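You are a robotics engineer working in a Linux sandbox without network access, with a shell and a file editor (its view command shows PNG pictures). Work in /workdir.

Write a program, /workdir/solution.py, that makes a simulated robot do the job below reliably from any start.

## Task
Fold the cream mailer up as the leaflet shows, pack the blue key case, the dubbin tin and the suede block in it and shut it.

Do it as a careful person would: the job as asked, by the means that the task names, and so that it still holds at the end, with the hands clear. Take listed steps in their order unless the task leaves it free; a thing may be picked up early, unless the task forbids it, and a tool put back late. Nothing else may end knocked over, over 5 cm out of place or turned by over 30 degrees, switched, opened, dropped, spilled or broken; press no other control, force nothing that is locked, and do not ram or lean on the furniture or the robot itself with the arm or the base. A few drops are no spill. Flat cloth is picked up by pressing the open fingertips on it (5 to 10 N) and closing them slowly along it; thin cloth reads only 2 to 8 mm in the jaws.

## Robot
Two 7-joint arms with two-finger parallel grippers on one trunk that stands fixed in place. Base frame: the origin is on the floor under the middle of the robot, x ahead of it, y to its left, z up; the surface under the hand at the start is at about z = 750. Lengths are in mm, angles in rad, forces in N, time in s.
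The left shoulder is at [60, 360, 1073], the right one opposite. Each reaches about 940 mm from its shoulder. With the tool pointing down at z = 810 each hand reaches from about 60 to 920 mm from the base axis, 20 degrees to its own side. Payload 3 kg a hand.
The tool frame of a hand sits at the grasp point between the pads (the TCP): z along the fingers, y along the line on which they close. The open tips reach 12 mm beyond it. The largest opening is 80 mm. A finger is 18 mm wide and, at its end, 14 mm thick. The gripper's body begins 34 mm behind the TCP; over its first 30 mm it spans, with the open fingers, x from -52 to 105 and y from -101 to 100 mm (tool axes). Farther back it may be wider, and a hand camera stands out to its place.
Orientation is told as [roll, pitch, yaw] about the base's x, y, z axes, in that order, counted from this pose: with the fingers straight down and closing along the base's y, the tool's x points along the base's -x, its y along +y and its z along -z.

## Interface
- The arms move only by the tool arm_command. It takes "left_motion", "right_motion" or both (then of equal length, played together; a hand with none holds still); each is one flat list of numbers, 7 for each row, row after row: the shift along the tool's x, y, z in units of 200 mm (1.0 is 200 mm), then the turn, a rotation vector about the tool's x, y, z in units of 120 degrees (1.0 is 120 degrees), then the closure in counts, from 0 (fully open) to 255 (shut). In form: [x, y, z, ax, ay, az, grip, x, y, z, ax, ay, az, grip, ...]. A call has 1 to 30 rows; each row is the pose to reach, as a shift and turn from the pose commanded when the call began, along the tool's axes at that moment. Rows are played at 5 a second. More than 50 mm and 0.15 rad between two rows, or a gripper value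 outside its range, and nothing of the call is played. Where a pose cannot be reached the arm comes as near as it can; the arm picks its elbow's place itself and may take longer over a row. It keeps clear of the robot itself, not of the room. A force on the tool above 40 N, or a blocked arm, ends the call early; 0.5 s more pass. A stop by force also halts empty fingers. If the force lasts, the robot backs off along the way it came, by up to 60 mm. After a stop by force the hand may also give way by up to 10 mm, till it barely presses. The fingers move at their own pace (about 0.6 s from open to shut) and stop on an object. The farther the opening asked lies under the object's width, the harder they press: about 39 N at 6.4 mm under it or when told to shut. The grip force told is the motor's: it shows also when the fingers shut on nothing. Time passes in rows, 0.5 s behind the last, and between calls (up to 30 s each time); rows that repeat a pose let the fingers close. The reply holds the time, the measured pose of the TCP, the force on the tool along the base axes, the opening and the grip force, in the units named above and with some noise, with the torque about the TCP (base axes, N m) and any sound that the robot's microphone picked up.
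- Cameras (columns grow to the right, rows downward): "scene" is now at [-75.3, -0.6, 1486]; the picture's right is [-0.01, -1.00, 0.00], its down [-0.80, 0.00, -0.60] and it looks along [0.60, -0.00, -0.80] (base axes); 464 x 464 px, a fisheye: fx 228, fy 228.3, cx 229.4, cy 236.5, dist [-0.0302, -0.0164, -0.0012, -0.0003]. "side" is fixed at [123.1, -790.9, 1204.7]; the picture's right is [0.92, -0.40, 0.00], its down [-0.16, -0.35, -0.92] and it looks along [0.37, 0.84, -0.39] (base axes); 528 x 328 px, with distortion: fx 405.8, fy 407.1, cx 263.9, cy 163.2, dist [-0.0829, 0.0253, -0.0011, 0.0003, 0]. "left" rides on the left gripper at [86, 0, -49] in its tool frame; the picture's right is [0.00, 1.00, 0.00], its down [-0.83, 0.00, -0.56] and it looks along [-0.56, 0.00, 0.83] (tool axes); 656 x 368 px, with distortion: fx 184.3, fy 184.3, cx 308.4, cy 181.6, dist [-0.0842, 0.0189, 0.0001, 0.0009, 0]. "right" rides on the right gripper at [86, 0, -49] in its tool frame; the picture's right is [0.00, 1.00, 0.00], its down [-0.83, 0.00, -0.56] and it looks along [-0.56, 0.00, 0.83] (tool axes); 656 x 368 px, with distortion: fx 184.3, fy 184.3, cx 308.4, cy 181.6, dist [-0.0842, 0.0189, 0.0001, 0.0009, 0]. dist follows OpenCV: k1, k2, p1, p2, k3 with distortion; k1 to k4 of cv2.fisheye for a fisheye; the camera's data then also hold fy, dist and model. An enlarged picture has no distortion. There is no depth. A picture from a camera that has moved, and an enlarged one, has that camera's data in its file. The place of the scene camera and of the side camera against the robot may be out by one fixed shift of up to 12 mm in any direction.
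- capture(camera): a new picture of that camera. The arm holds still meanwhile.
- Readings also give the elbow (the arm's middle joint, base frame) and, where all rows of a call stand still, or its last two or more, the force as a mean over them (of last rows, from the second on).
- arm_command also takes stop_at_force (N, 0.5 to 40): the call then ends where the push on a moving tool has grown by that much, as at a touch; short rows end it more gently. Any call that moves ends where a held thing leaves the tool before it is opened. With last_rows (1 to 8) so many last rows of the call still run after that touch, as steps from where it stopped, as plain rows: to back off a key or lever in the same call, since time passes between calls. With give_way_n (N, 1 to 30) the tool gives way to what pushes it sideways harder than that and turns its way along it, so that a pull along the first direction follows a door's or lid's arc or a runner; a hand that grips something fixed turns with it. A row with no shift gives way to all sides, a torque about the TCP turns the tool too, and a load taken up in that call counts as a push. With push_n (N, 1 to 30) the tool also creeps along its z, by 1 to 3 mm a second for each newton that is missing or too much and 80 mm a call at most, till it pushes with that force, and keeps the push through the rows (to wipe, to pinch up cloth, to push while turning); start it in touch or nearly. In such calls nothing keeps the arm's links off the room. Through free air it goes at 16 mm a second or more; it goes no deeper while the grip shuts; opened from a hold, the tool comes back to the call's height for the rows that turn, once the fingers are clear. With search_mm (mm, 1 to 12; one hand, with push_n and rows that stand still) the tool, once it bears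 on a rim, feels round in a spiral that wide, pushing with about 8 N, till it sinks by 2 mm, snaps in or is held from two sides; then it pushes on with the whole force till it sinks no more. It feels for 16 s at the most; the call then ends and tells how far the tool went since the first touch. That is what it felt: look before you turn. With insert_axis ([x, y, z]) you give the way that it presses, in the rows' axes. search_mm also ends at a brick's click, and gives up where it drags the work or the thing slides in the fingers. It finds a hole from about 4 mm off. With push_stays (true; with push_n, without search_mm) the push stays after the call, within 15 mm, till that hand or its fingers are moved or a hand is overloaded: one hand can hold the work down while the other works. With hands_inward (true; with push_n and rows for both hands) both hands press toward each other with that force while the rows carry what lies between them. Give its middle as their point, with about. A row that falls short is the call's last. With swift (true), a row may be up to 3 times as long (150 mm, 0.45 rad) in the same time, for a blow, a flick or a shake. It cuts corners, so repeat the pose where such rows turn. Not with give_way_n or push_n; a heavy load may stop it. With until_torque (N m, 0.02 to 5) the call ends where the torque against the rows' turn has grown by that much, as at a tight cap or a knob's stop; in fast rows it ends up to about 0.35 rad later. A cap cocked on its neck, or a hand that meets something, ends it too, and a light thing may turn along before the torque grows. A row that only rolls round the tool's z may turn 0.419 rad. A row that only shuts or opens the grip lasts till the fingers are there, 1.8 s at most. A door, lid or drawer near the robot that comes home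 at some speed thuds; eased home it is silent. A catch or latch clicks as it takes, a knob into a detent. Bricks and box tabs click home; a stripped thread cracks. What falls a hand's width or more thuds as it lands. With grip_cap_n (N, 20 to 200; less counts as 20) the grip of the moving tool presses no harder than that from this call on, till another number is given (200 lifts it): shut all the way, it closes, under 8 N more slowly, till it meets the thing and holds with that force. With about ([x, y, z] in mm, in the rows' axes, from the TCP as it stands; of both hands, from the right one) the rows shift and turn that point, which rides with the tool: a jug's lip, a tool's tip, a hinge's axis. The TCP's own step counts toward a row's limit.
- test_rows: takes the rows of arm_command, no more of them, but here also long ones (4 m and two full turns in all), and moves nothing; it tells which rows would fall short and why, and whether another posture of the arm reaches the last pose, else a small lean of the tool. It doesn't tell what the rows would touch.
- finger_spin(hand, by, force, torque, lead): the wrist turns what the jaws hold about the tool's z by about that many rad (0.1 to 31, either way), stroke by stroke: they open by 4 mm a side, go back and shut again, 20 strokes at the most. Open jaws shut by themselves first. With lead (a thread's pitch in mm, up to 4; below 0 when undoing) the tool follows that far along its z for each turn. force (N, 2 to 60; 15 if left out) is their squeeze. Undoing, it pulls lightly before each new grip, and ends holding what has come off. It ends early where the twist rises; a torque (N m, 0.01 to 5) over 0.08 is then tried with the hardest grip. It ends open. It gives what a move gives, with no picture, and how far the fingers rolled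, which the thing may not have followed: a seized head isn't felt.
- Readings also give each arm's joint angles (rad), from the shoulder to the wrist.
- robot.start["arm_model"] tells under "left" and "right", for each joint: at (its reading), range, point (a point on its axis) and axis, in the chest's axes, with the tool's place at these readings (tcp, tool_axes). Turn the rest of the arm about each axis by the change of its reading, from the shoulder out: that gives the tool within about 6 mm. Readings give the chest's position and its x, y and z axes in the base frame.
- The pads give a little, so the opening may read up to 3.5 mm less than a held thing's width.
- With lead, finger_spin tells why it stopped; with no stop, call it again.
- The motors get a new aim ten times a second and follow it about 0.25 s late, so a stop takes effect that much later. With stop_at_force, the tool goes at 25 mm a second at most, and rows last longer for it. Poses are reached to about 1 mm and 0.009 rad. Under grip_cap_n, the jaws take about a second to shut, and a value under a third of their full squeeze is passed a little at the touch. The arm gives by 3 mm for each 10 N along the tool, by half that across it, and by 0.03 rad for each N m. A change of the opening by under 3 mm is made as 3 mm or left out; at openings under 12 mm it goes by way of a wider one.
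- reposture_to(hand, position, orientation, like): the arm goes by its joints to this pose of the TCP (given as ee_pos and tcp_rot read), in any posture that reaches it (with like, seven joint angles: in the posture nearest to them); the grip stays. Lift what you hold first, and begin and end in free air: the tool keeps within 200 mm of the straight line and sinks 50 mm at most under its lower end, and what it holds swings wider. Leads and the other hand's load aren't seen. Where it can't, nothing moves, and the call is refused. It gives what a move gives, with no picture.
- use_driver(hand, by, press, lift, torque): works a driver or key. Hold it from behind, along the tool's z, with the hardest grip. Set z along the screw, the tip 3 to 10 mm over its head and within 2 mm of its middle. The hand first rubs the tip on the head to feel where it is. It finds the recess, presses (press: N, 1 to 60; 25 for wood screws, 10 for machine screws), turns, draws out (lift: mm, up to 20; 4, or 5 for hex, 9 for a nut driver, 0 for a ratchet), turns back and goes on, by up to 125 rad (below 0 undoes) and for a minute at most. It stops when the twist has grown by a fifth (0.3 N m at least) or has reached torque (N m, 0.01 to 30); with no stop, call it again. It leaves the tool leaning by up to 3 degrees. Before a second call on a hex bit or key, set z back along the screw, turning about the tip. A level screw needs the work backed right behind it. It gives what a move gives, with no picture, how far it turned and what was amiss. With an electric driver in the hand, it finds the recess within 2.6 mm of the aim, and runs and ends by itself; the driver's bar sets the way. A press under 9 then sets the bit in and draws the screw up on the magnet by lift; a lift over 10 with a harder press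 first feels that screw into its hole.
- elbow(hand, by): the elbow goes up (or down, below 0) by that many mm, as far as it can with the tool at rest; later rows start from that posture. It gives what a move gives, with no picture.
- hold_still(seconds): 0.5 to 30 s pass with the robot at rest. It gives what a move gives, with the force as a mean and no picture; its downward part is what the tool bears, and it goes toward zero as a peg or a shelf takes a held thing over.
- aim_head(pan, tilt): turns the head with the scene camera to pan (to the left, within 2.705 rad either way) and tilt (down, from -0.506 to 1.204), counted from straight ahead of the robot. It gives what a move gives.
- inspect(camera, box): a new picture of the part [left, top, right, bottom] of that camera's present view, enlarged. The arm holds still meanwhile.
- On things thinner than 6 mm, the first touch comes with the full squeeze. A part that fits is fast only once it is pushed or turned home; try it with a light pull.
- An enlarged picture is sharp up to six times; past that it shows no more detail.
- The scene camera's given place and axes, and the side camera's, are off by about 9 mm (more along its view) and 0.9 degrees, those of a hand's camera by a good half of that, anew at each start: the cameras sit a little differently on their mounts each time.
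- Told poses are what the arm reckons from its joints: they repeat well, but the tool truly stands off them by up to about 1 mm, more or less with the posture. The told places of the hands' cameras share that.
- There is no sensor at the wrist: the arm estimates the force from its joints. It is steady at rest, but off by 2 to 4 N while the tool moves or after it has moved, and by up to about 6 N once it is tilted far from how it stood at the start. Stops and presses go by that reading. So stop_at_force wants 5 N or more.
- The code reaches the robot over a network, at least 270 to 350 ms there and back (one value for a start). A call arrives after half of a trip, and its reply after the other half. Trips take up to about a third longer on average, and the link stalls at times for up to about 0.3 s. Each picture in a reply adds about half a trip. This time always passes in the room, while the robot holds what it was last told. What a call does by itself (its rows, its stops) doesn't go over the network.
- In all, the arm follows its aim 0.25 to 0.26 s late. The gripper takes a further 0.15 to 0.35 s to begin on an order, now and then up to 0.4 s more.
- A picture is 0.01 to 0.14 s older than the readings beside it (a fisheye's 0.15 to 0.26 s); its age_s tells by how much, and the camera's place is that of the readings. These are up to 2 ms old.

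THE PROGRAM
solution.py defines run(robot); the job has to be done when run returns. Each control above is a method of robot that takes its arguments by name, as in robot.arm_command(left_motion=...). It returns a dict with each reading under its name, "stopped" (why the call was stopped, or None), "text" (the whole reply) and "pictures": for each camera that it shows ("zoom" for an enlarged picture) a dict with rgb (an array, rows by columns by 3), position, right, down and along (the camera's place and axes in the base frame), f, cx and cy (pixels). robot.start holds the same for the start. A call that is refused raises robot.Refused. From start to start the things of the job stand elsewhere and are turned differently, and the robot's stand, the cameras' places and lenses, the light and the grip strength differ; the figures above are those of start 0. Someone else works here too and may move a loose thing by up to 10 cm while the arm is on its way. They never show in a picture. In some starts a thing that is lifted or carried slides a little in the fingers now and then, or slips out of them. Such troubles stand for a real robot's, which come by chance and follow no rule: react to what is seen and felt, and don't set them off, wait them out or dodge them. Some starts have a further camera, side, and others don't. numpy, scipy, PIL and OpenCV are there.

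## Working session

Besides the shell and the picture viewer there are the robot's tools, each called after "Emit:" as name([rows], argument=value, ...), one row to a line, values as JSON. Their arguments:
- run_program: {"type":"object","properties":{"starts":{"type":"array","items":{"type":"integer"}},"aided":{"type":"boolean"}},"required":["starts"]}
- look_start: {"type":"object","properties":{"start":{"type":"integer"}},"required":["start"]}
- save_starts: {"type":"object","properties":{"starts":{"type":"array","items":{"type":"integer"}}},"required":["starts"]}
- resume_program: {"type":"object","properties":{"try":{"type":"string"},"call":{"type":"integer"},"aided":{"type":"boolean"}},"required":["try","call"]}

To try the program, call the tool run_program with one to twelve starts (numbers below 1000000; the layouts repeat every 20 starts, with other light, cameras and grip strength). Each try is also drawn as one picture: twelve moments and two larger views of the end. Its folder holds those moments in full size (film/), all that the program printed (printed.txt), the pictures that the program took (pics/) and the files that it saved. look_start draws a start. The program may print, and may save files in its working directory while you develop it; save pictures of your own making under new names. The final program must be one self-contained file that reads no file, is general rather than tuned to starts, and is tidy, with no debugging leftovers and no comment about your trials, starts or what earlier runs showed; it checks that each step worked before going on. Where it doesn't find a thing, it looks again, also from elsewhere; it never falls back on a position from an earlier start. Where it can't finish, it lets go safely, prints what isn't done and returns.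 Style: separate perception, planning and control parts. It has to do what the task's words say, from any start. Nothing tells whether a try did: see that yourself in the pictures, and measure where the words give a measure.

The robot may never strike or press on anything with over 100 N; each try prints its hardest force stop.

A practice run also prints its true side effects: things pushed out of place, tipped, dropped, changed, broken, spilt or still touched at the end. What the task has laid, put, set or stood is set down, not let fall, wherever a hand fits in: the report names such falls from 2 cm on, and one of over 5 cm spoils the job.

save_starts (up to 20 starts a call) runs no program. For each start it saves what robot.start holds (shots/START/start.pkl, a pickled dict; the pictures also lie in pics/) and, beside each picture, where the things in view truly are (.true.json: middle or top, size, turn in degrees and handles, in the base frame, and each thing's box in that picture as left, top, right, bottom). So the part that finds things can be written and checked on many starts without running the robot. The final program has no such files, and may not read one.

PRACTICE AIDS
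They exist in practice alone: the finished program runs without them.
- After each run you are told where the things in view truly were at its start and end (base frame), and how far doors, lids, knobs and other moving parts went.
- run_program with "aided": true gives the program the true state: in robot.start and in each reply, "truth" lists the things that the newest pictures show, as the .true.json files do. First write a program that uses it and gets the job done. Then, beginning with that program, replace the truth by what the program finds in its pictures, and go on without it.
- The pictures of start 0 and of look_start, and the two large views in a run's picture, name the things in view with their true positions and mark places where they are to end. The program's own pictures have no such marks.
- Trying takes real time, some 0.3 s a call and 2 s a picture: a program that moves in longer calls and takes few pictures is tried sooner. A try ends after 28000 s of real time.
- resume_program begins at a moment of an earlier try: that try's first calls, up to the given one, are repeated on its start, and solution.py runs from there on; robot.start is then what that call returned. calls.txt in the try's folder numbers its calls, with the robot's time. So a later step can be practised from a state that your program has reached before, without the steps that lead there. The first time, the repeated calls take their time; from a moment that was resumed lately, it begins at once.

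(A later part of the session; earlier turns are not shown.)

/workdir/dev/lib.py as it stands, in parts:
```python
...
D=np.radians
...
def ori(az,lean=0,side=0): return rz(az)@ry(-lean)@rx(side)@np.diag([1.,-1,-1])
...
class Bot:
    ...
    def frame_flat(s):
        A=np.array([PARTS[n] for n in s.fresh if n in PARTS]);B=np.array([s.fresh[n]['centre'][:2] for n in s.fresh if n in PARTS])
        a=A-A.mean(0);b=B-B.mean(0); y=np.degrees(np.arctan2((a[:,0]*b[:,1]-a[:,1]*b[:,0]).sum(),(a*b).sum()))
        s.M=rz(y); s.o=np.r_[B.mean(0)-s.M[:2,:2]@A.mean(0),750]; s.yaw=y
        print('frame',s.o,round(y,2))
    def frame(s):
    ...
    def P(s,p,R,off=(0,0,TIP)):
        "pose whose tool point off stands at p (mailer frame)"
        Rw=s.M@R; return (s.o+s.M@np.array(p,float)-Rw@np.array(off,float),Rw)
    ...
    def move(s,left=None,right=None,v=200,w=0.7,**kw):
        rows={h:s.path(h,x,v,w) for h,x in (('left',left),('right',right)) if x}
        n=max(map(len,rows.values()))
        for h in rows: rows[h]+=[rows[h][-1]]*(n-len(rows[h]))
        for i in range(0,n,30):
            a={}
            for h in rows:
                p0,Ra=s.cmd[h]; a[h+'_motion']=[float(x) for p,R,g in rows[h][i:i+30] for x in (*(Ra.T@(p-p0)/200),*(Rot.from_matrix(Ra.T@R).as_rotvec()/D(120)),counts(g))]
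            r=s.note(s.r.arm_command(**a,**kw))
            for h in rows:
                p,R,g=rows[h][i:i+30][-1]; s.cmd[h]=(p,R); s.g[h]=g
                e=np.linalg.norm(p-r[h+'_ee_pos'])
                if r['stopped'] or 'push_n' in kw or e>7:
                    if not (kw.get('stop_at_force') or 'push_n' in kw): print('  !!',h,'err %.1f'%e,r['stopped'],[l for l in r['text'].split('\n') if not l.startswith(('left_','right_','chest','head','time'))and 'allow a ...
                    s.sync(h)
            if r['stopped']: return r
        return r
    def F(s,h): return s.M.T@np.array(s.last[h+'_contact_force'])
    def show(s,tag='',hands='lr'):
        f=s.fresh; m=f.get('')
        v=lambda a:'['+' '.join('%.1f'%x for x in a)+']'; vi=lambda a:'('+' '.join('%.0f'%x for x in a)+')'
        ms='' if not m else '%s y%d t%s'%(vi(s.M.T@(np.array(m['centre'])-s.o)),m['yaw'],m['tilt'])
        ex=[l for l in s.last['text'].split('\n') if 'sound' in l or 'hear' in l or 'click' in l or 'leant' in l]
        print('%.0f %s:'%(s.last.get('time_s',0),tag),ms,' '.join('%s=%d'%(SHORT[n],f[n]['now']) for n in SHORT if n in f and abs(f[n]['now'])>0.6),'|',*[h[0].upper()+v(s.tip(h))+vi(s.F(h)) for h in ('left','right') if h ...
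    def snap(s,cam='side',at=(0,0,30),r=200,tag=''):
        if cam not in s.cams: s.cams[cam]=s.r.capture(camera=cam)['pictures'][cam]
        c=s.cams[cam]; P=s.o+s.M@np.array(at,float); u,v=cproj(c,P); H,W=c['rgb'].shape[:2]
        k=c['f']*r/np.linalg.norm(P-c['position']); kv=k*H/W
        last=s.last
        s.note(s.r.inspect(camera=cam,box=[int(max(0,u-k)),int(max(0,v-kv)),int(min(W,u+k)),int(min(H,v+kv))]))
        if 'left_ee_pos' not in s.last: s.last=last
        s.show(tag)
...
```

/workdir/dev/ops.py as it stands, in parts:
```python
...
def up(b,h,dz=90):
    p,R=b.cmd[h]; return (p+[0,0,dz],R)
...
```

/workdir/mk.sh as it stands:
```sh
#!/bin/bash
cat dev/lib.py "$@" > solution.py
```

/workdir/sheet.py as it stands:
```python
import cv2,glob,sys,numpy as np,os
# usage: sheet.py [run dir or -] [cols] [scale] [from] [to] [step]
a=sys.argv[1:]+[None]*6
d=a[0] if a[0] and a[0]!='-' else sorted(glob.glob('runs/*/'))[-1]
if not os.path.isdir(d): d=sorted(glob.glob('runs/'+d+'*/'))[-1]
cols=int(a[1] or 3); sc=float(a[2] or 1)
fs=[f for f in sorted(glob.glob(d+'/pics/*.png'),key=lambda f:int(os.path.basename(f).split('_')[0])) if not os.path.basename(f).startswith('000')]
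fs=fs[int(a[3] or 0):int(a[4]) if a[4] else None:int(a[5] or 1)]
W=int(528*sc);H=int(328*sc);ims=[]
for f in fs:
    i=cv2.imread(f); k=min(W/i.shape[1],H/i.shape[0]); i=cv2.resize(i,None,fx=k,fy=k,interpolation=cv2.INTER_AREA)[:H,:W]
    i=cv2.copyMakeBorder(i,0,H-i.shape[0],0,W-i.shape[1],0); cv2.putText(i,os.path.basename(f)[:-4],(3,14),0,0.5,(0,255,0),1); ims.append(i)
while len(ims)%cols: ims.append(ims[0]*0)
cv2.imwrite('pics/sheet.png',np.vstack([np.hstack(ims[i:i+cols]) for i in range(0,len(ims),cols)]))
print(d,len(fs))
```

Emit:
run_program(starts=[4], aided=true)

```text
start 4: the program ran to its end; ended at 49 s after 29 calls; force stops 0; side effects: mailer right inner is still touched; picture: runs/014_start4/film.png
truly, at the start (base frame, mm): cream mailer middle [497.0, 30.0, 751.0], turned -178.0 degrees; blue key case middle [624.0, 351.0, 758.0], turned 118.0 degrees; cream mailer inside top [497.0, 26.0, 753.0], turned -178.0 degrees; dubbin tin middle [708.0, -251.0, 758.0], turned -173.0 degrees; suede block middle [307.0, -217.0, 758.0], turned 91.0 degrees; leaflet middle [814.0, 124.0, 895.0], turned -88.0 degrees; cream mailer tuck flap middle [503.0, -224.0, 751.0], turned to -0.0 degrees (shut 90.0, open 0.0); cream mailer lid middle [501.0, -142.0, 751.0], turned to -0.0 degrees (shut 90.0, open 0.0); cream mailer right lid wing middle [397.0, -145.0, 751.0], turned to 0.0 degrees (shut 90.0, open 0.0); cream mailer left front ear middle [609.0, 119.0, 751.0], turned to -0.0 degrees (shut 90.0, open 0.0); cream mailer left lid wing middle [606.0, -140.0, 751.0], turned to 0.0 degrees (shut 90.0, open 0.0); cream mailer back wall middle [499.0, -57.0, 751.0], turned to -0.0 degrees (shut 90.0, open 0.0); cream mailer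 right back ear middle [384.0, -58.0, 751.0], turned to 0.0 degrees (shut 90.0, open 0.0); cream mailer front wall middle [494.0, 117.0, 751.0], turned to 0.0 degrees (shut 90.0, open 0.0); cream mailer left wall top middle [654.0, 35.0, 751.0], turned to 0.0 degrees (shut 90.0, open 0.0); cream mailer left inner wall middle [688.0, 35.0, 751.0], turned to 0.0 degrees (shut 90.0, open 0.0)
truly, at the end (base frame, mm): cream mailer middle [496.0, 32.0, 752.0], turned -178.0 degrees; blue key case middle [624.0, 351.0, 758.0], turned 118.0 degrees; cream mailer inside top [496.0, 28.0, 754.0], turned -178.0 degrees; dubbin tin middle [708.0, -251.0, 758.0], turned -173.0 degrees; suede block middle [307.0, -217.0, 758.0], turned 91.0 degrees; cream mailer right inner wall middle [305.0, 26.0, 751.0], turned to 0.8 degrees (shut 90.0, open 0.0); cream mailer right wall top middle [339.0, 27.0, 751.0], turned to 0.2 degrees (shut 90.0, open 0.0); cream mailer right outer wall middle [372.0, 28.0, 752.0], turned to -0.9 degrees (shut 90.0, open 0.0); cream mailer right back ear middle [384.0, -57.0, 752.0], turned to 0.5 degrees (shut 90.0, open 0.0); cream mailer right front ear middle [379.0, 114.0, 753.0], turned to 0.8 degrees (shut 90.0, open 0.0); cream mailer right lid wing middle [398.0, -145.0, 752.0], turned to 0.0 degrees (shut 90.0, open 0.0); cream mailer back wall middle [499.0, -55.0, 752.0], turned to -0.9 degrees (shut 90.0, open 0.0); cream mailer front wall middle [493.0, 119.0, 752.0], turned to -0.0 degrees (shut 90.0, open 0.0); cream mailer lid middle [502.0, -140.0, 752.0], turned to 1.2 degrees (shut 90.0, open 0.0); cream mailer tuck flap middle [505.0, -222.0, 752.0], turned to 0.3 degrees (shut 90.0, open 0.0); cream mailer left lid wing middle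 [606.0, -138.0, 752.0], turned to 0.0 degrees (shut 90.0, open 0.0)
truly, parts that move: cream mailer tuck flap turns from 90 (shut) to 0 (open) degrees: -0 at the start, -0 to 6.2 on the way, 0.3 at the end; cream mailer lid turns from 90 (shut) to 0 (open) degrees: -0 at the start, -0 to 13.6 on the way, 1.2 at the end; cream mailer right lid wing turns from 90 (shut) to 0 (open) degrees: 0 at the start, 0 to 0 on the way, 0 at the end; cream mailer left front ear turns from 90 (shut) to 0 (open) degrees: -0 at the start, -0 to -0 on the way, 0 at the end; cream mailer left lid wing turns from 90 (shut) to 0 (open) degrees: 0 at the start, 0 to 0 on the way, 0 at the end; cream mailer back wall turns from 90 (shut) to 0 (open) degrees: -0 at the start, -1 to 8.5 on the way, -0.9 at the end; cream mailer right back ear turns from 90 (shut) to 0 (open) degrees: 0 at the start, 0 to 0.5 on the way, 0.5 at the end; cream mailer front wall turns from 90 (shut) to 0 (open) degrees: 0 at the start, 0 to 0 on the way, -0 at the end
nd out of reach, approached as far as the arm can: row 1 (row 1: the arm would meet the other arm; short by 35.0 mm and 0.017 rad)']
16 t16: (-0 -1 1) y-178 t0  | L[35.3 -128.3 144.4](-1 1 -0)
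  !! left err 123.2 None ['left hand out of reach, approached as far as the arm can: row 1 (row 1: the arm would meet the other arm; short by 33.0 mm and 0.017 rad)']
17 t32: (-0 -1 1) y-178 t0  | L[35.3 -128.3 144.4](-1 1 -1)
  !! left err 118.2 None ['left hand out of reach, approached as far as the arm can: row 1 (row 1: the arm would meet the other arm; short by 30.0 mm and 0.017 rad)']
18 t45: (-0 -1 1) y-178 t0  | L[35.3 -128.3 144.4](-1 1 -1)
  !! left err 122.6 None ['left hand out of reach, approached as far as the arm can: row 1 (row 1: the arm would meet the other arm; short by 39.0 mm and 0.017 rad)']
19 t70: (-0 -1 1) y-178 t0  | L[35.3 -128.3 144.4](-1 1 -1)
  !! left err 140.9 None ['left hand out of reach, approached as far as the arm can: row 1 (row 1: the arm would meet the other arm; short by 31.0 mm and 0.017 rad)']
20 t100: (-0 -1 1) y-178 t0  | L[35.3 -128.3 144.4](-1 1 -1)
   q [ 16  -1  11 147   0  33  28] [  -1   58   44   94  -27   63 -130]
20 : (-0 -1 1) y-178 t0  | L[35.3 -128.3 144.4](-1 1 -1) R[-23.7 4.7 6.2](4 3 18)
  !! left err 54.3 None ['left hand out of reach, approached as far as the arm can: row 1 (row 1: the arm would meet the other arm; short by 33.0 mm and 0.017 rad)']
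22 rel: (-0 -1 1) y-178 t0  | L[35.3 -128.3 144.4](-1 1 -0)
28 : (-0 0 2) y-178 t0  | L[35.0 -128.1 144.2](-1 -0 -2) R[50.0 260.7 123.7](-0 -1 0)
frame [496.5  30.4 750. ] -178.3
28 : (-0 0 2) y-178 t0  | L[34.5 -128.0 144.2](-1 -0 -2) R[50.8 260.7 123.7](-0 -1 0)
35 hold: (-0 0 2) y-179 t0  | L[172.9 0.3 6.6](-1 -6 18)
   q [ 96  29 -44 150 -50  -4 109] [-14  -2  33 154   3  28  15]
39 in: (-0 0 2) y-179 t0  | R[50.0 255.4 2.0](5 13 15)
  !! right err 7.3 None []
41 t2: (-0 -1 2) y-178 t0  | R[49.9 253.4 4.1](-2 7 0)
42 t10: (0 -2 3) y-178 t1 B=3 L=8 T=3 rI=0 rO=0 rT=0 rf=0 | R[49.2 248.1 41.9](-4 9 3)
44 t20: (0 -2 2) y-178 t1 B=8 L=13 T=6 rI=0 rT=0 rf=0 | R[49.4 237.3 79.4](-1 7 2)
45 t30: (0 -2 3) y-178 t0 B=-1 L=1 rI=0 rO=-1 rf=0 | R[50.8 217.7 113.6](0 0 0)
46 t40: (0 -2 3) y-178 t0 B=-1 L=1 rI=0 rO=-1 rf=0 | R[50.4 196.0 144.9](0 -0 1)
48 t50: (0 -2 3) y-178 t0 B=-1 L=1 rI=0 rO=0 rf=0 | R[50.1 168.4 170.7](0 0 2)
49 t60: (0 -2 2) y-178 t0 B=0 L=1 rI=0 rO=0 rf=0 | R[50.4 137.4 191.1](1 -0 1)
   q [ 96  29 -44 150 -49  -4 109] [-10  -6  42 144  12  39  21]
```

```bash
cd /workdir; head -14 runs/014*/printed.txt | cut -c1-330; python3 sheet.py - 3 1
```

```text
0 : (497 30 1) y-178 t0  | L[650.6 230.8 259.5](0 0 0) R[465.0 -229.3 256.3](0 0 0)
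frame [496.6  30.3 750. ] -178.48
0 : (-0 0 1) y-178 t0  | L[-159.2 -196.3 259.5](0 0 0) R[38.5 258.6 256.3](0 0 0)
  !! right err 7.0 None []
11 hold: (-0 0 1) y-178 t0  | R[-23.5 4.9 6.2](4 4 18)
   q [ 16  -2  11 148   1  34  28] [  -1   58   44   94  -27   63 -130]
  !! left err 137.3 None ['left hand out of reach, approached as far as the arm can: row 1 (row 1: the arm would meet the other arm; short by 34.0 mm and 0.035 rad)']
  !! left err 147.2 None ['left hand out of reach, approached as far as the arm can: row 1 (row 1: the arm would meet the other arm; short by 5.0 mm and 0.0 rad)']
14 in: (-0 -1 1) y-178 t0  | L[35.0 -128.3 144.2](-1 1 -1)
  !! left err 142.9 None ['left hand out of reach, approached as far as the arm can: row 1 (row 1: the arm would meet the other arm; short by 37.0 mm and 0.017 rad)']
15 t5: (-0 -1 1) y-178 t0  | L[35.3 -128.3 144.4](-1 1 -1)
  !! left err 133.7 None ['left hand out of reach, approached as far as the arm can: row 1 (row 1: the arm would meet the other arm; short by 35.0 mm and 0.017 rad)']
16 t16: (-0 -1 1) y-178 t0  | L[35.3 -128.3 144.4](-1 1 -0)
  !! left err 123.2 None ['left hand out of reach, approached as far as the arm can: row 1 (row 1: the arm would meet the other arm; short by 33.0 mm and 0.017 rad)']
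runs/014_start4/ 5
```

View /workdir/pics/sheet.png

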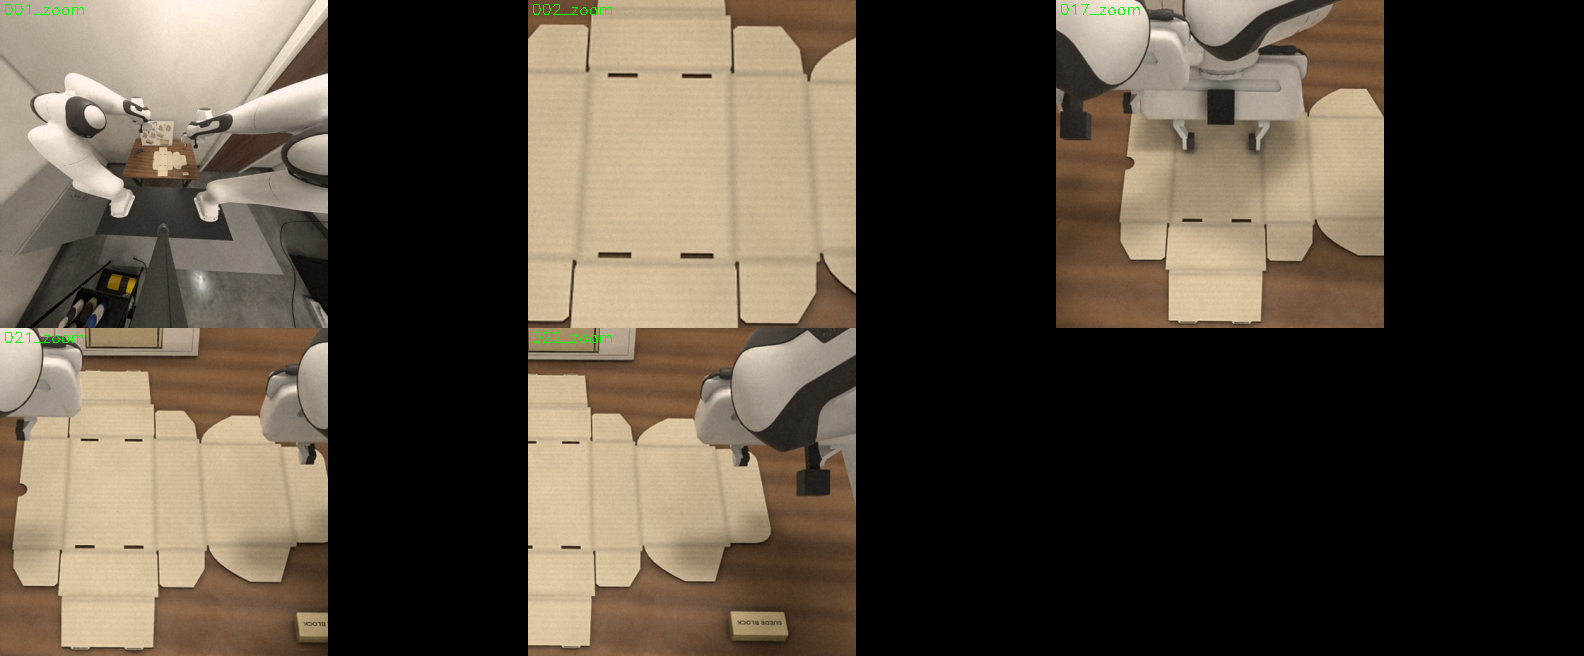

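```bash
cd /workdir; python3 - <<'E'
s=open('dev/lib.py').read()
s=s.replace("if r['stopped'] or 'push_n' in kw or e>7:","if r['stopped'] or 'push_n' in kw or h+' hand out of reach' in r['text']:")
s=s.replace("            if r['stopped']: return r\n","            if r['stopped']: return r\n            if 'out of reach' in r['text']: raise SystemExit('reach')\n")
open('dev/lib.py','w').write(s)
E
cat >> dev/ops.py <<'E'
def pry(b,h,H,az,L,camaz,w1,tilt=36,tag='',z0=90):
    "one finger holds the parent panel, the other one's pad lifts the flap by its edge"
    sg=1 if (camaz-az)%360==270 else -1
    u=np.array([np.cos(D(az)),np.sin(D(az)),0]); H=np.array([*H,0.])
    R=lambda t: ori(camaz,0,t*sg)
    mid=H+u*(L+(80-w1)/2-40)
    fl=lambda z: b.P(mid+[0,0,z],R(-2))
    b.move(**{h:[fl(z0)+(80,),fl(8)]})
    b.move(**{h:[fl(z) for z in (5.5,4,2.5,1,-.3,-1.5)]}); b.show(tag+' down',h[0])
    b.move(**{h:[w1,w1,w1]}); b.show('shut %.1f'%b.last[h+'_grip_width'],h[0])
    off=np.array([0,sg*(w1/2+11),9]); p,R1=b.cmd[h]; piv=b.M.T@(p+R1@off-b.o)
    at=lambda t: b.P(piv,R(t),off)
    for ts in ((0,3,7,12),(18,24),(30,tilt)):
        b.move(**{h:[at(t) for t in ts]}); b.show('tilt %d'%ts[-1],h[0])
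    return at
E
cat > dev/e4.py <<'E'
def run(robot):
    b=Bot(robot); b.snap('scene',r=330); b.frame_flat(); b.snap('scene',at=(0,20,0),r=100)
    pry(b,'left',(35,-56.5),-90,60.3,0,70)
    b.snap('scene',at=(30,-60,0),r=100)
    b.move(left=[80,80,up(b,'left',40),b.P((35,-200,150),ori(0))]); b.show('rel','l')
    b.snap('scene',at=(0,60,0),r=200); b.frame()
    b.snap('scene',at=(0,200,0),r=100)
    pry(b,'right',(0,227),90,54,0,66)
    b.snap('scene',at=(0,230,0),r=100)
    b.move(right=[80,80,up(b,'right',40),b.P((0,260,150),ori(0))]); b.show('rel','r')
E
./mk.sh dev/ops.py dev/e4.py
```

```text
(no output)
```

Emit:
run_program(starts=[4], aided=true)

```text
start 4: the program ran to its end; ended at 32 s after 20 calls; force stops 0; side effects: none; picture: runs/015_start4/film.png
truly, at the start (base frame, mm): cream mailer middle [497.0, 30.0, 751.0], turned -178.0 degrees; blue key case middle [624.0, 351.0, 758.0], turned 118.0 degrees; cream mailer inside top [497.0, 26.0, 753.0], turned -178.0 degrees; dubbin tin middle [708.0, -251.0, 758.0], turned -173.0 degrees; suede block middle [307.0, -217.0, 758.0], turned 91.0 degrees; leaflet middle [814.0, 124.0, 895.0], turned -88.0 degrees; cream mailer tuck flap middle [503.0, -224.0, 751.0], turned to -0.0 degrees (shut 90.0, open 0.0); cream mailer lid middle [501.0, -142.0, 751.0], turned to -0.0 degrees (shut 90.0, open 0.0); cream mailer right lid wing middle [397.0, -145.0, 751.0], turned to 0.0 degrees (shut 90.0, open 0.0); cream mailer left front ear middle [609.0, 119.0, 751.0], turned to -0.0 degrees (shut 90.0, open 0.0); cream mailer left lid wing middle [606.0, -140.0, 751.0], turned to 0.0 degrees (shut 90.0, open 0.0); cream mailer back wall middle [499.0, -57.0, 751.0], turned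 to -0.0 degrees (shut 90.0, open 0.0); cream mailer right back ear middle [384.0, -58.0, 751.0], turned to 0.0 degrees (shut 90.0, open 0.0); cream mailer front wall middle [494.0, 117.0, 751.0], turned to 0.0 degrees (shut 90.0, open 0.0); cream mailer left wall top middle [654.0, 35.0, 751.0], turned to 0.0 degrees (shut 90.0, open 0.0); cream mailer left inner wall middle [688.0, 35.0, 751.0], turned to 0.0 degrees (shut 90.0, open 0.0)
truly, at the end (base frame, mm): cream mailer middle [499.0, 33.0, 752.0], turned -178.0 degrees; blue key case middle [624.0, 351.0, 758.0], turned 118.0 degrees; cream mailer inside top [499.0, 29.0, 753.0], turned -178.0 degrees; dubbin tin middle [708.0, -251.0, 758.0], turned -173.0 degrees; suede block middle [307.0, -217.0, 758.0], turned 91.0 degrees; cream mailer tuck flap middle [509.0, -221.0, 752.0], turned to 0.2 degrees (shut 90.0, open 0.0); cream mailer lid middle [506.0, -139.0, 752.0], turned to 0.0 degrees (shut 90.0, open 0.0); cream mailer front wall middle [496.0, 120.0, 752.0], turned to 0.4 degrees (shut 90.0, open 0.0); cream mailer right front ear middle [381.0, 115.0, 752.0], turned to 0.1 degrees (shut 90.0, open 0.0); cream mailer right lid wing middle [401.0, -143.0, 752.0], turned to 0.1 degrees (shut 90.0, open 0.0); cream mailer left lid wing middle [610.0, -136.0, 752.0], turned to 0.4 degrees (shut 90.0, open 0.0); cream mailer back wall middle [502.0, -54.0, 752.0], turned to -0.0 degrees (shut 90.0, open 0.0); cream mailer left front ear middle [611.0, 123.0, 752.0], turned to 0.0 degrees (shut 90.0, open 0.0); cream mailer right back ear middle [387.0, -56.0, 752.0], turned to 0.1 degrees (shut 90.0, open 0.0); cream mailer right outer wall middle [375.0, 29.0, 752.0], turned to 0.0 degrees (shut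 90.0, open 0.0); cream mailer left back ear middle [617.0, -48.0, 752.0], turned to 0.3 degrees (shut 90.0, open 0.0)
truly, parts that move: cream mailer tuck flap turns from 90 (shut) to 0 (open) degrees: -0 at the start, -0 to 0.2 on the way, 0.2 at the end; cream mailer lid turns from 90 (shut) to 0 (open) degrees: -0 at the start, -0 to -0 on the way, 0 at the end; cream mailer right lid wing turns from 90 (shut) to 0 (open) degrees: 0 at the start, 0 to 0.1 on the way, 0.1 at the end; cream mailer left front ear turns from 90 (shut) to 0 (open) degrees: -0 at the start, -0 to -0 on the way, 0 at the end; cream mailer left lid wing turns from 90 (shut) to 0 (open) degrees: 0 at the start, 0 to 0.4 on the way, 0.4 at the end; cream mailer back wall turns from 90 (shut) to 0 (open) degrees: -0 at the start, -0 to -0 on the way, -0 at the end; cream mailer right back ear turns from 90 (shut) to 0 (open) degrees: 0 at the start, 0 to 0.1 on the way, 0.1 at the end; cream mailer front wall turns from 90 (shut) to 0 (open) degrees: 0 at the start, 0 to 0.4 on the way, 0.4 at the end
0 : (497 30 1) y-178 t0  | L[650.6 230.8 259.5](0 0 0) R[465.0 -229.3 256.3](0 0 0)
frame [496.6  30.3 750. ] -178.48
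0 : (-0 0 1) y-178 t0  | L[-159.2 -196.3 259.5](0 0 0) R[38.5 258.6 256.3](0 0 0)
6  down: (-0 0 1) y-178 t0  | L[34.9 -81.5 2.4](2 -2 10)
8 shut 70.0: (-0 2 1) y-178 t0  | L[34.7 -81.0 2.4](1 -3 9)
10 tilt 12: (-1 2 1) y-178 t0  | L[34.1 -80.2 12.7](1 1 5)
11 tilt 24: (-1 2 1) y-178 t0  | L[34.1 -77.2 22.5](5 0 7)
12 tilt 36: (-1 1 1) y-178 t0  | L[34.6 -72.7 31.2](-2 2 7)
12 : (-1 1 1) y-178 t0  | L[34.6 -72.7 31.2](-2 2 7) R[38.7 258.8 256.4](-0 0 0)
16 rel: (-1 4 2) y-178 t0  | L[35.4 -199.6 150.7](-1 0 -1)
16 : (-1 4 2) y-178 t0  | L[35.4 -199.6 150.7](-1 0 -1) R[38.4 258.9 256.3](-1 1 0)
frame [498.3  26.4 750. ] -177.9
16 : (0 0 2) y-178 t0  | L[34.8 -203.9 150.7](-1 0 -1) R[42.6 254.6 256.3](-1 1 0)
22  down: (0 0 2) y-178 t0  | R[0.3 248.1 1.9](3 1 10)
24 shut 65.5: (0 -3 2) y-178 t0  | R[-0.2 247.8 1.9](2 -0 10)
25 tilt 12: (0 -3 2) y-178 t0  | R[-0.7 247.3 11.8](2 -0 6)
27 tilt 24: (-1 -3 2) y-178 t0  | R[-0.7 244.7 20.8](1 2 7)
28 tilt 36: (-1 -3 2) y-178 t0  | R[-1.1 240.1 29.7](0 1 5)
28 : (-1 -3 2) y-178 t0  | L[34.6 -204.1 150.2](0 -1 -0) R[-1.1 240.1 29.7](0 1 5)
32 rel: (-1 -7 2) y-178 t0  | R[0.0 259.8 150.3](1 -1 1)
```

```bash
cd /workdir; python3 - <<'E'
import cv2,glob,numpy as np
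fs=sorted(glob.glob('runs/015*/pics/*zoom.png'));print(fs)
cv2.imwrite('pics/a.png',np.hstack([cv2.imread(fs[2]),cv2.imread(fs[-1])]))
E
```

```text
['runs/015_start4/pics/001_zoom.png', 'runs/015_start4/pics/002_zoom.png', 'runs/015_start4/pics/011_zoom.png', 'runs/015_start4/pics/013_zoom.png', 'runs/015_start4/pics/014_zoom.png', 'runs/015_start4/pics/023_zoom.png']
```

View /workdir/pics/a.png

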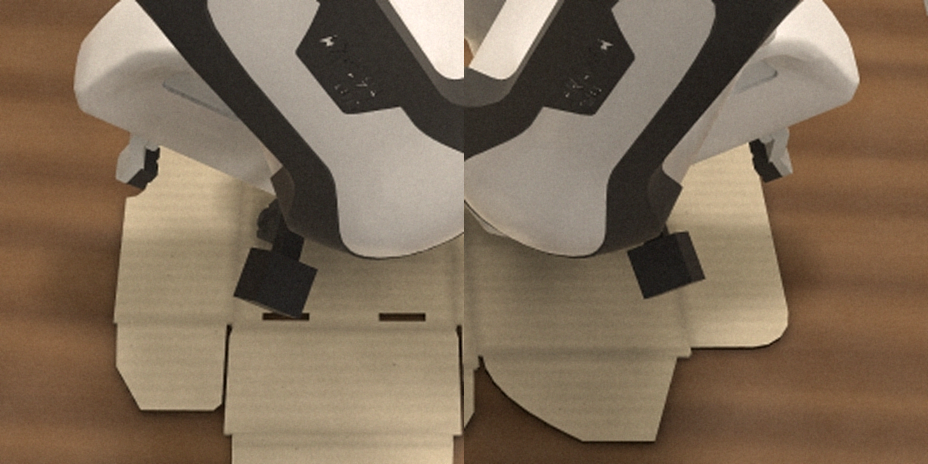

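```bash
cd /workdir; python3 - <<'E'
s=open('dev/ops.py').read()
s=s[:s.index('def pry')]+'''def pry(b,h,H,az,L,camaz,w0,w1,tilt=36,tag='',z0=90,depth=8):
    "one finger holds the parent panel, the other one's pad lifts the flap by its edge"
    sg=1 if (camaz-az)%360==270 else -1
    u=np.array([np.cos(D(az)),np.sin(D(az)),0]); H=np.array([*H,0.])
    R=lambda t: ori(camaz,0,t*sg)
    mid=H+u*(L+6-w0/2)
    fl=lambda z,t: b.P(mid+[0,0,z],R(t))
    b.move(**{h:[fl(z0,-2)+(w0,),fl(8,-2)]})
    b.move(**{h:[fl(z,-2) for z in (5.5,4,2.5,1,-.5)]+[fl(2-depth/2-1,-1.5),fl(2-depth,-1)]}); b.show(tag+' down',h[0])
    b.move(**{h:[w1,w1,w1]},grip_cap_n=20); w=b.last[h+'_grip_width']; b.show('shut %.1f %.1f'%(w,b.last[h+'_finger_force']),h[0])
    off=np.array([0,sg*(w/2+11),9]); p,R1=b.cmd[h]; piv=b.M.T@(p+R1@off-b.o)
    at=lambda t: b.P(piv,R(t),off)
    for ts in ((1,3,6),(9,12),(18,24),(30,tilt)):
        b.move(**{h:[at(t) for t in ts]}); b.show('tilt %d w %.1f %.1f'%(ts[-1],b.last[h+'_grip_width'],b.last[h+'_finger_force']),h[0])
    return at
'''
open('dev/ops.py','w').write(s)
E
cat > dev/e4.py <<'E'
def run(robot):
    b=Bot(robot); b.snap('scene',r=330); b.frame_flat(); b.snap('scene',at=(0,20,0),r=100)
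    pry(b,'left',(35,-56.5),-90,60.3,0,80,60)
    b.move(left=[80,80,up(b,'left',40),b.P((35,-200,150),ori(0))]); b.show('rel','l')
    b.snap('scene',at=(0,60,0),r=200); b.frame()
    b.snap('scene',at=(0,200,0),r=100)
    pry(b,'right',(0,227),90,54,0,80,54,depth=10)
    b.move(right=[80,80,up(b,'right',40),b.P((0,260,150),ori(0))]); b.show('rel','r')
E
./mk.sh dev/ops.py dev/e4.py
```

```text
(no output)
```

Emit:
run_program(starts=[4], aided=true)

```text
start 4: the program ran to its end; ended at 44 s after 20 calls; force stops 0; side effects: none; picture: runs/016_start4/film.png
truly, at the start (base frame, mm): cream mailer middle [497.0, 30.0, 751.0], turned -178.0 degrees; blue key case middle [624.0, 351.0, 758.0], turned 118.0 degrees; cream mailer inside top [497.0, 26.0, 753.0], turned -178.0 degrees; dubbin tin middle [708.0, -251.0, 758.0], turned -173.0 degrees; suede block middle [307.0, -217.0, 758.0], turned 91.0 degrees; leaflet middle [814.0, 124.0, 895.0], turned -88.0 degrees; cream mailer tuck flap middle [503.0, -224.0, 751.0], turned to -0.0 degrees (shut 90.0, open 0.0); cream mailer lid middle [501.0, -142.0, 751.0], turned to -0.0 degrees (shut 90.0, open 0.0); cream mailer right lid wing middle [397.0, -145.0, 751.0], turned to 0.0 degrees (shut 90.0, open 0.0); cream mailer left front ear middle [609.0, 119.0, 751.0], turned to -0.0 degrees (shut 90.0, open 0.0); cream mailer left lid wing middle [606.0, -140.0, 751.0], turned to 0.0 degrees (shut 90.0, open 0.0); cream mailer back wall middle [499.0, -57.0, 751.0], turned to -0.0 degrees (shut 90.0, open 0.0); cream mailer right back ear middle [384.0, -58.0, 751.0], turned to 0.0 degrees (shut 90.0, open 0.0); cream mailer front wall middle [494.0, 117.0, 751.0], turned to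 0.0 degrees (shut 90.0, open 0.0); cream mailer left wall top middle [654.0, 35.0, 751.0], turned to 0.0 degrees (shut 90.0, open 0.0); cream mailer left inner wall middle [688.0, 35.0, 751.0], turned to 0.0 degrees (shut 90.0, open 0.0)
truly, at the end (base frame, mm): cream mailer middle [500.0, 35.0, 752.0], turned -178.0 degrees; blue key case middle [624.0, 351.0, 758.0], turned 118.0 degrees; cream mailer inside top [500.0, 31.0, 753.0], turned -178.0 degrees; dubbin tin middle [708.0, -251.0, 758.0], turned -173.0 degrees; suede block middle [307.0, -217.0, 758.0], turned 91.0 degrees; cream mailer tuck flap middle [508.0, -217.0, 761.0], turned to 20.2 degrees (shut 90.0, open 0.0); cream mailer lid middle [505.0, -137.0, 752.0], turned to 0.1 degrees (shut 90.0, open 0.0); cream mailer front wall middle [497.0, 122.0, 752.0], turned to 1.0 degrees (shut 90.0, open 0.0); cream mailer right front ear middle [382.0, 117.0, 752.0], turned to 0.0 degrees (shut 90.0, open 0.0); cream mailer right lid wing middle [401.0, -141.0, 752.0], turned to 0.8 degrees (shut 90.0, open 0.0); cream mailer left lid wing middle [610.0, -135.0, 752.0], turned to 0.8 degrees (shut 90.0, open 0.0); cream mailer back wall middle [503.0, -52.0, 752.0], turned to -0.1 degrees (shut 90.0, open 0.0); cream mailer left front ear middle [612.0, 124.0, 752.0], turned to 0.0 degrees (shut 90.0, open 0.0); cream mailer right outer wall middle [376.0, 31.0, 752.0], turned to 0.1 degrees (shut 90.0, open 0.0); cream mailer right back ear middle [388.0, -54.0, 752.0], turned to 0.4 degrees (shut 90.0, open 0.0); cream mailer left back ear middle [617.0, -47.0, 752.0], turned to 0.4 degrees (shut 90.0, open 0.0)
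truly, parts that move: cream mailer tuck flap turns from 90 (shut) to 0 (open) degrees: -0 at the start, -0 to 48.6 on the way, 20.2 at the end; cream mailer lid turns from 90 (shut) to 0 (open) degrees: -0 at the start, -0 to 0.1 on the way, 0.1 at the end; cream mailer right lid wing turns from 90 (shut) to 0 (open) degrees: 0 at the start, 0 to 0.8 on the way, 0.8 at the end; cream mailer left front ear turns from 90 (shut) to 0 (open) degrees: -0 at the start, -0 to -0 on the way, 0 at the end; cream mailer left lid wing turns from 90 (shut) to 0 (open) degrees: 0 at the start, 0 to 0.8 on the way, 0.8 at the end; cream mailer back wall turns from 90 (shut) to 0 (open) degrees: -0 at the start, -0.1 to 0.1 on the way, -0.1 at the end; cream mailer right back ear turns from 90 (shut) to 0 (open) degrees: 0 at the start, 0 to 0.4 on the way, 0.4 at the end; cream mailer front wall turns from 90 (shut) to 0 (open) degrees: 0 at the start, 0 to 13.7 on the way, 1 at the end
0 : (497 30 1) y-178 t0  | L[650.6 230.8 259.5](0 0 0) R[465.0 -229.3 256.3](0 0 0)
frame [496.6  30.3 750. ] -178.48
0 : (-0 0 1) y-178 t0  | L[-159.2 -196.3 259.5](0 0 0) R[38.5 258.6 256.3](0 0 0)
6  down: (-0 0 1) y-179 t0  | L[34.7 -82.3 2.3](6 -3 19)
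13 shut 69.8 15.7: (-0 -1 1) y-179 t0  | L[33.7 -83.2 2.3](4 -7 19)
15 tilt 6 w 68.8 16.7: (-0 0 1) y-179 t0 F=7 | L[33.6 -82.8 6.9](1 -5 16)
16 tilt 12 w 65.8 13.8: (-1 2 1) y-179 t0 F=13 | L[33.0 -81.4 10.4](1 -3 15)
18 tilt 24 w 59.1 0.0: (-1 0 1) y-179 t0  | L[33.2 -77.3 19.5](-4 1 10)
19 tilt 36 w 58.9 0.0: (-1 0 1) y-179 t0  | L[33.5 -72.9 27.9](1 4 8)
23 rel: (-2 6 2) y-178 t0 F=1 | L[35.1 -200.0 149.8](-1 1 -3)
23 : (-2 6 2) y-178 t0 F=1 | L[35.1 -200.0 149.8](-1 1 -3) R[38.7 258.8 256.4](1 -1 1)
frame [498.9  24.4 750. ] -178.24
23 : (-0 0 2) y-178 t0 F=1 | L[36.4 -206.1 149.8](-1 1 -3) R[41.9 252.7 256.4](1 -1 1)
29  down: (-0 0 1) y-178 t0 F=1 | R[-0.0 247.1 1.6](8 2 24)
35 shut 69.1 16.3: (-1 1 2) y-178 t0 F=1 | R[-1.3 249.2 1.6](6 8 23)
37 tilt 6 w 68.5 18.1: (-1 0 2) y-178 t0 F=1 T=8 | R[-2.0 247.8 5.8](3 7 20)
39 tilt 12 w 67.3 15.1: (-1 -1 2) y-178 t0 F=1 T=16 | R[-2.4 246.8 9.8](2 7 18)
40 tilt 24 w 58.6 10.5: (-1 -2 1) y-178 t0 F=1 T=34 | R[-2.4 245.0 20.0](-3 7 16)
41 tilt 36 w 55.5 3.7: (-0 -2 2) y-178 t0 F=1 T=48 | R[-2.4 239.8 26.2](-2 5 16)
44 rel: (-1 -11 2) y-178 t0 F=1 T=20 lW=0 rW=0 | R[-0.2 259.9 150.6](0 -0 0)
```

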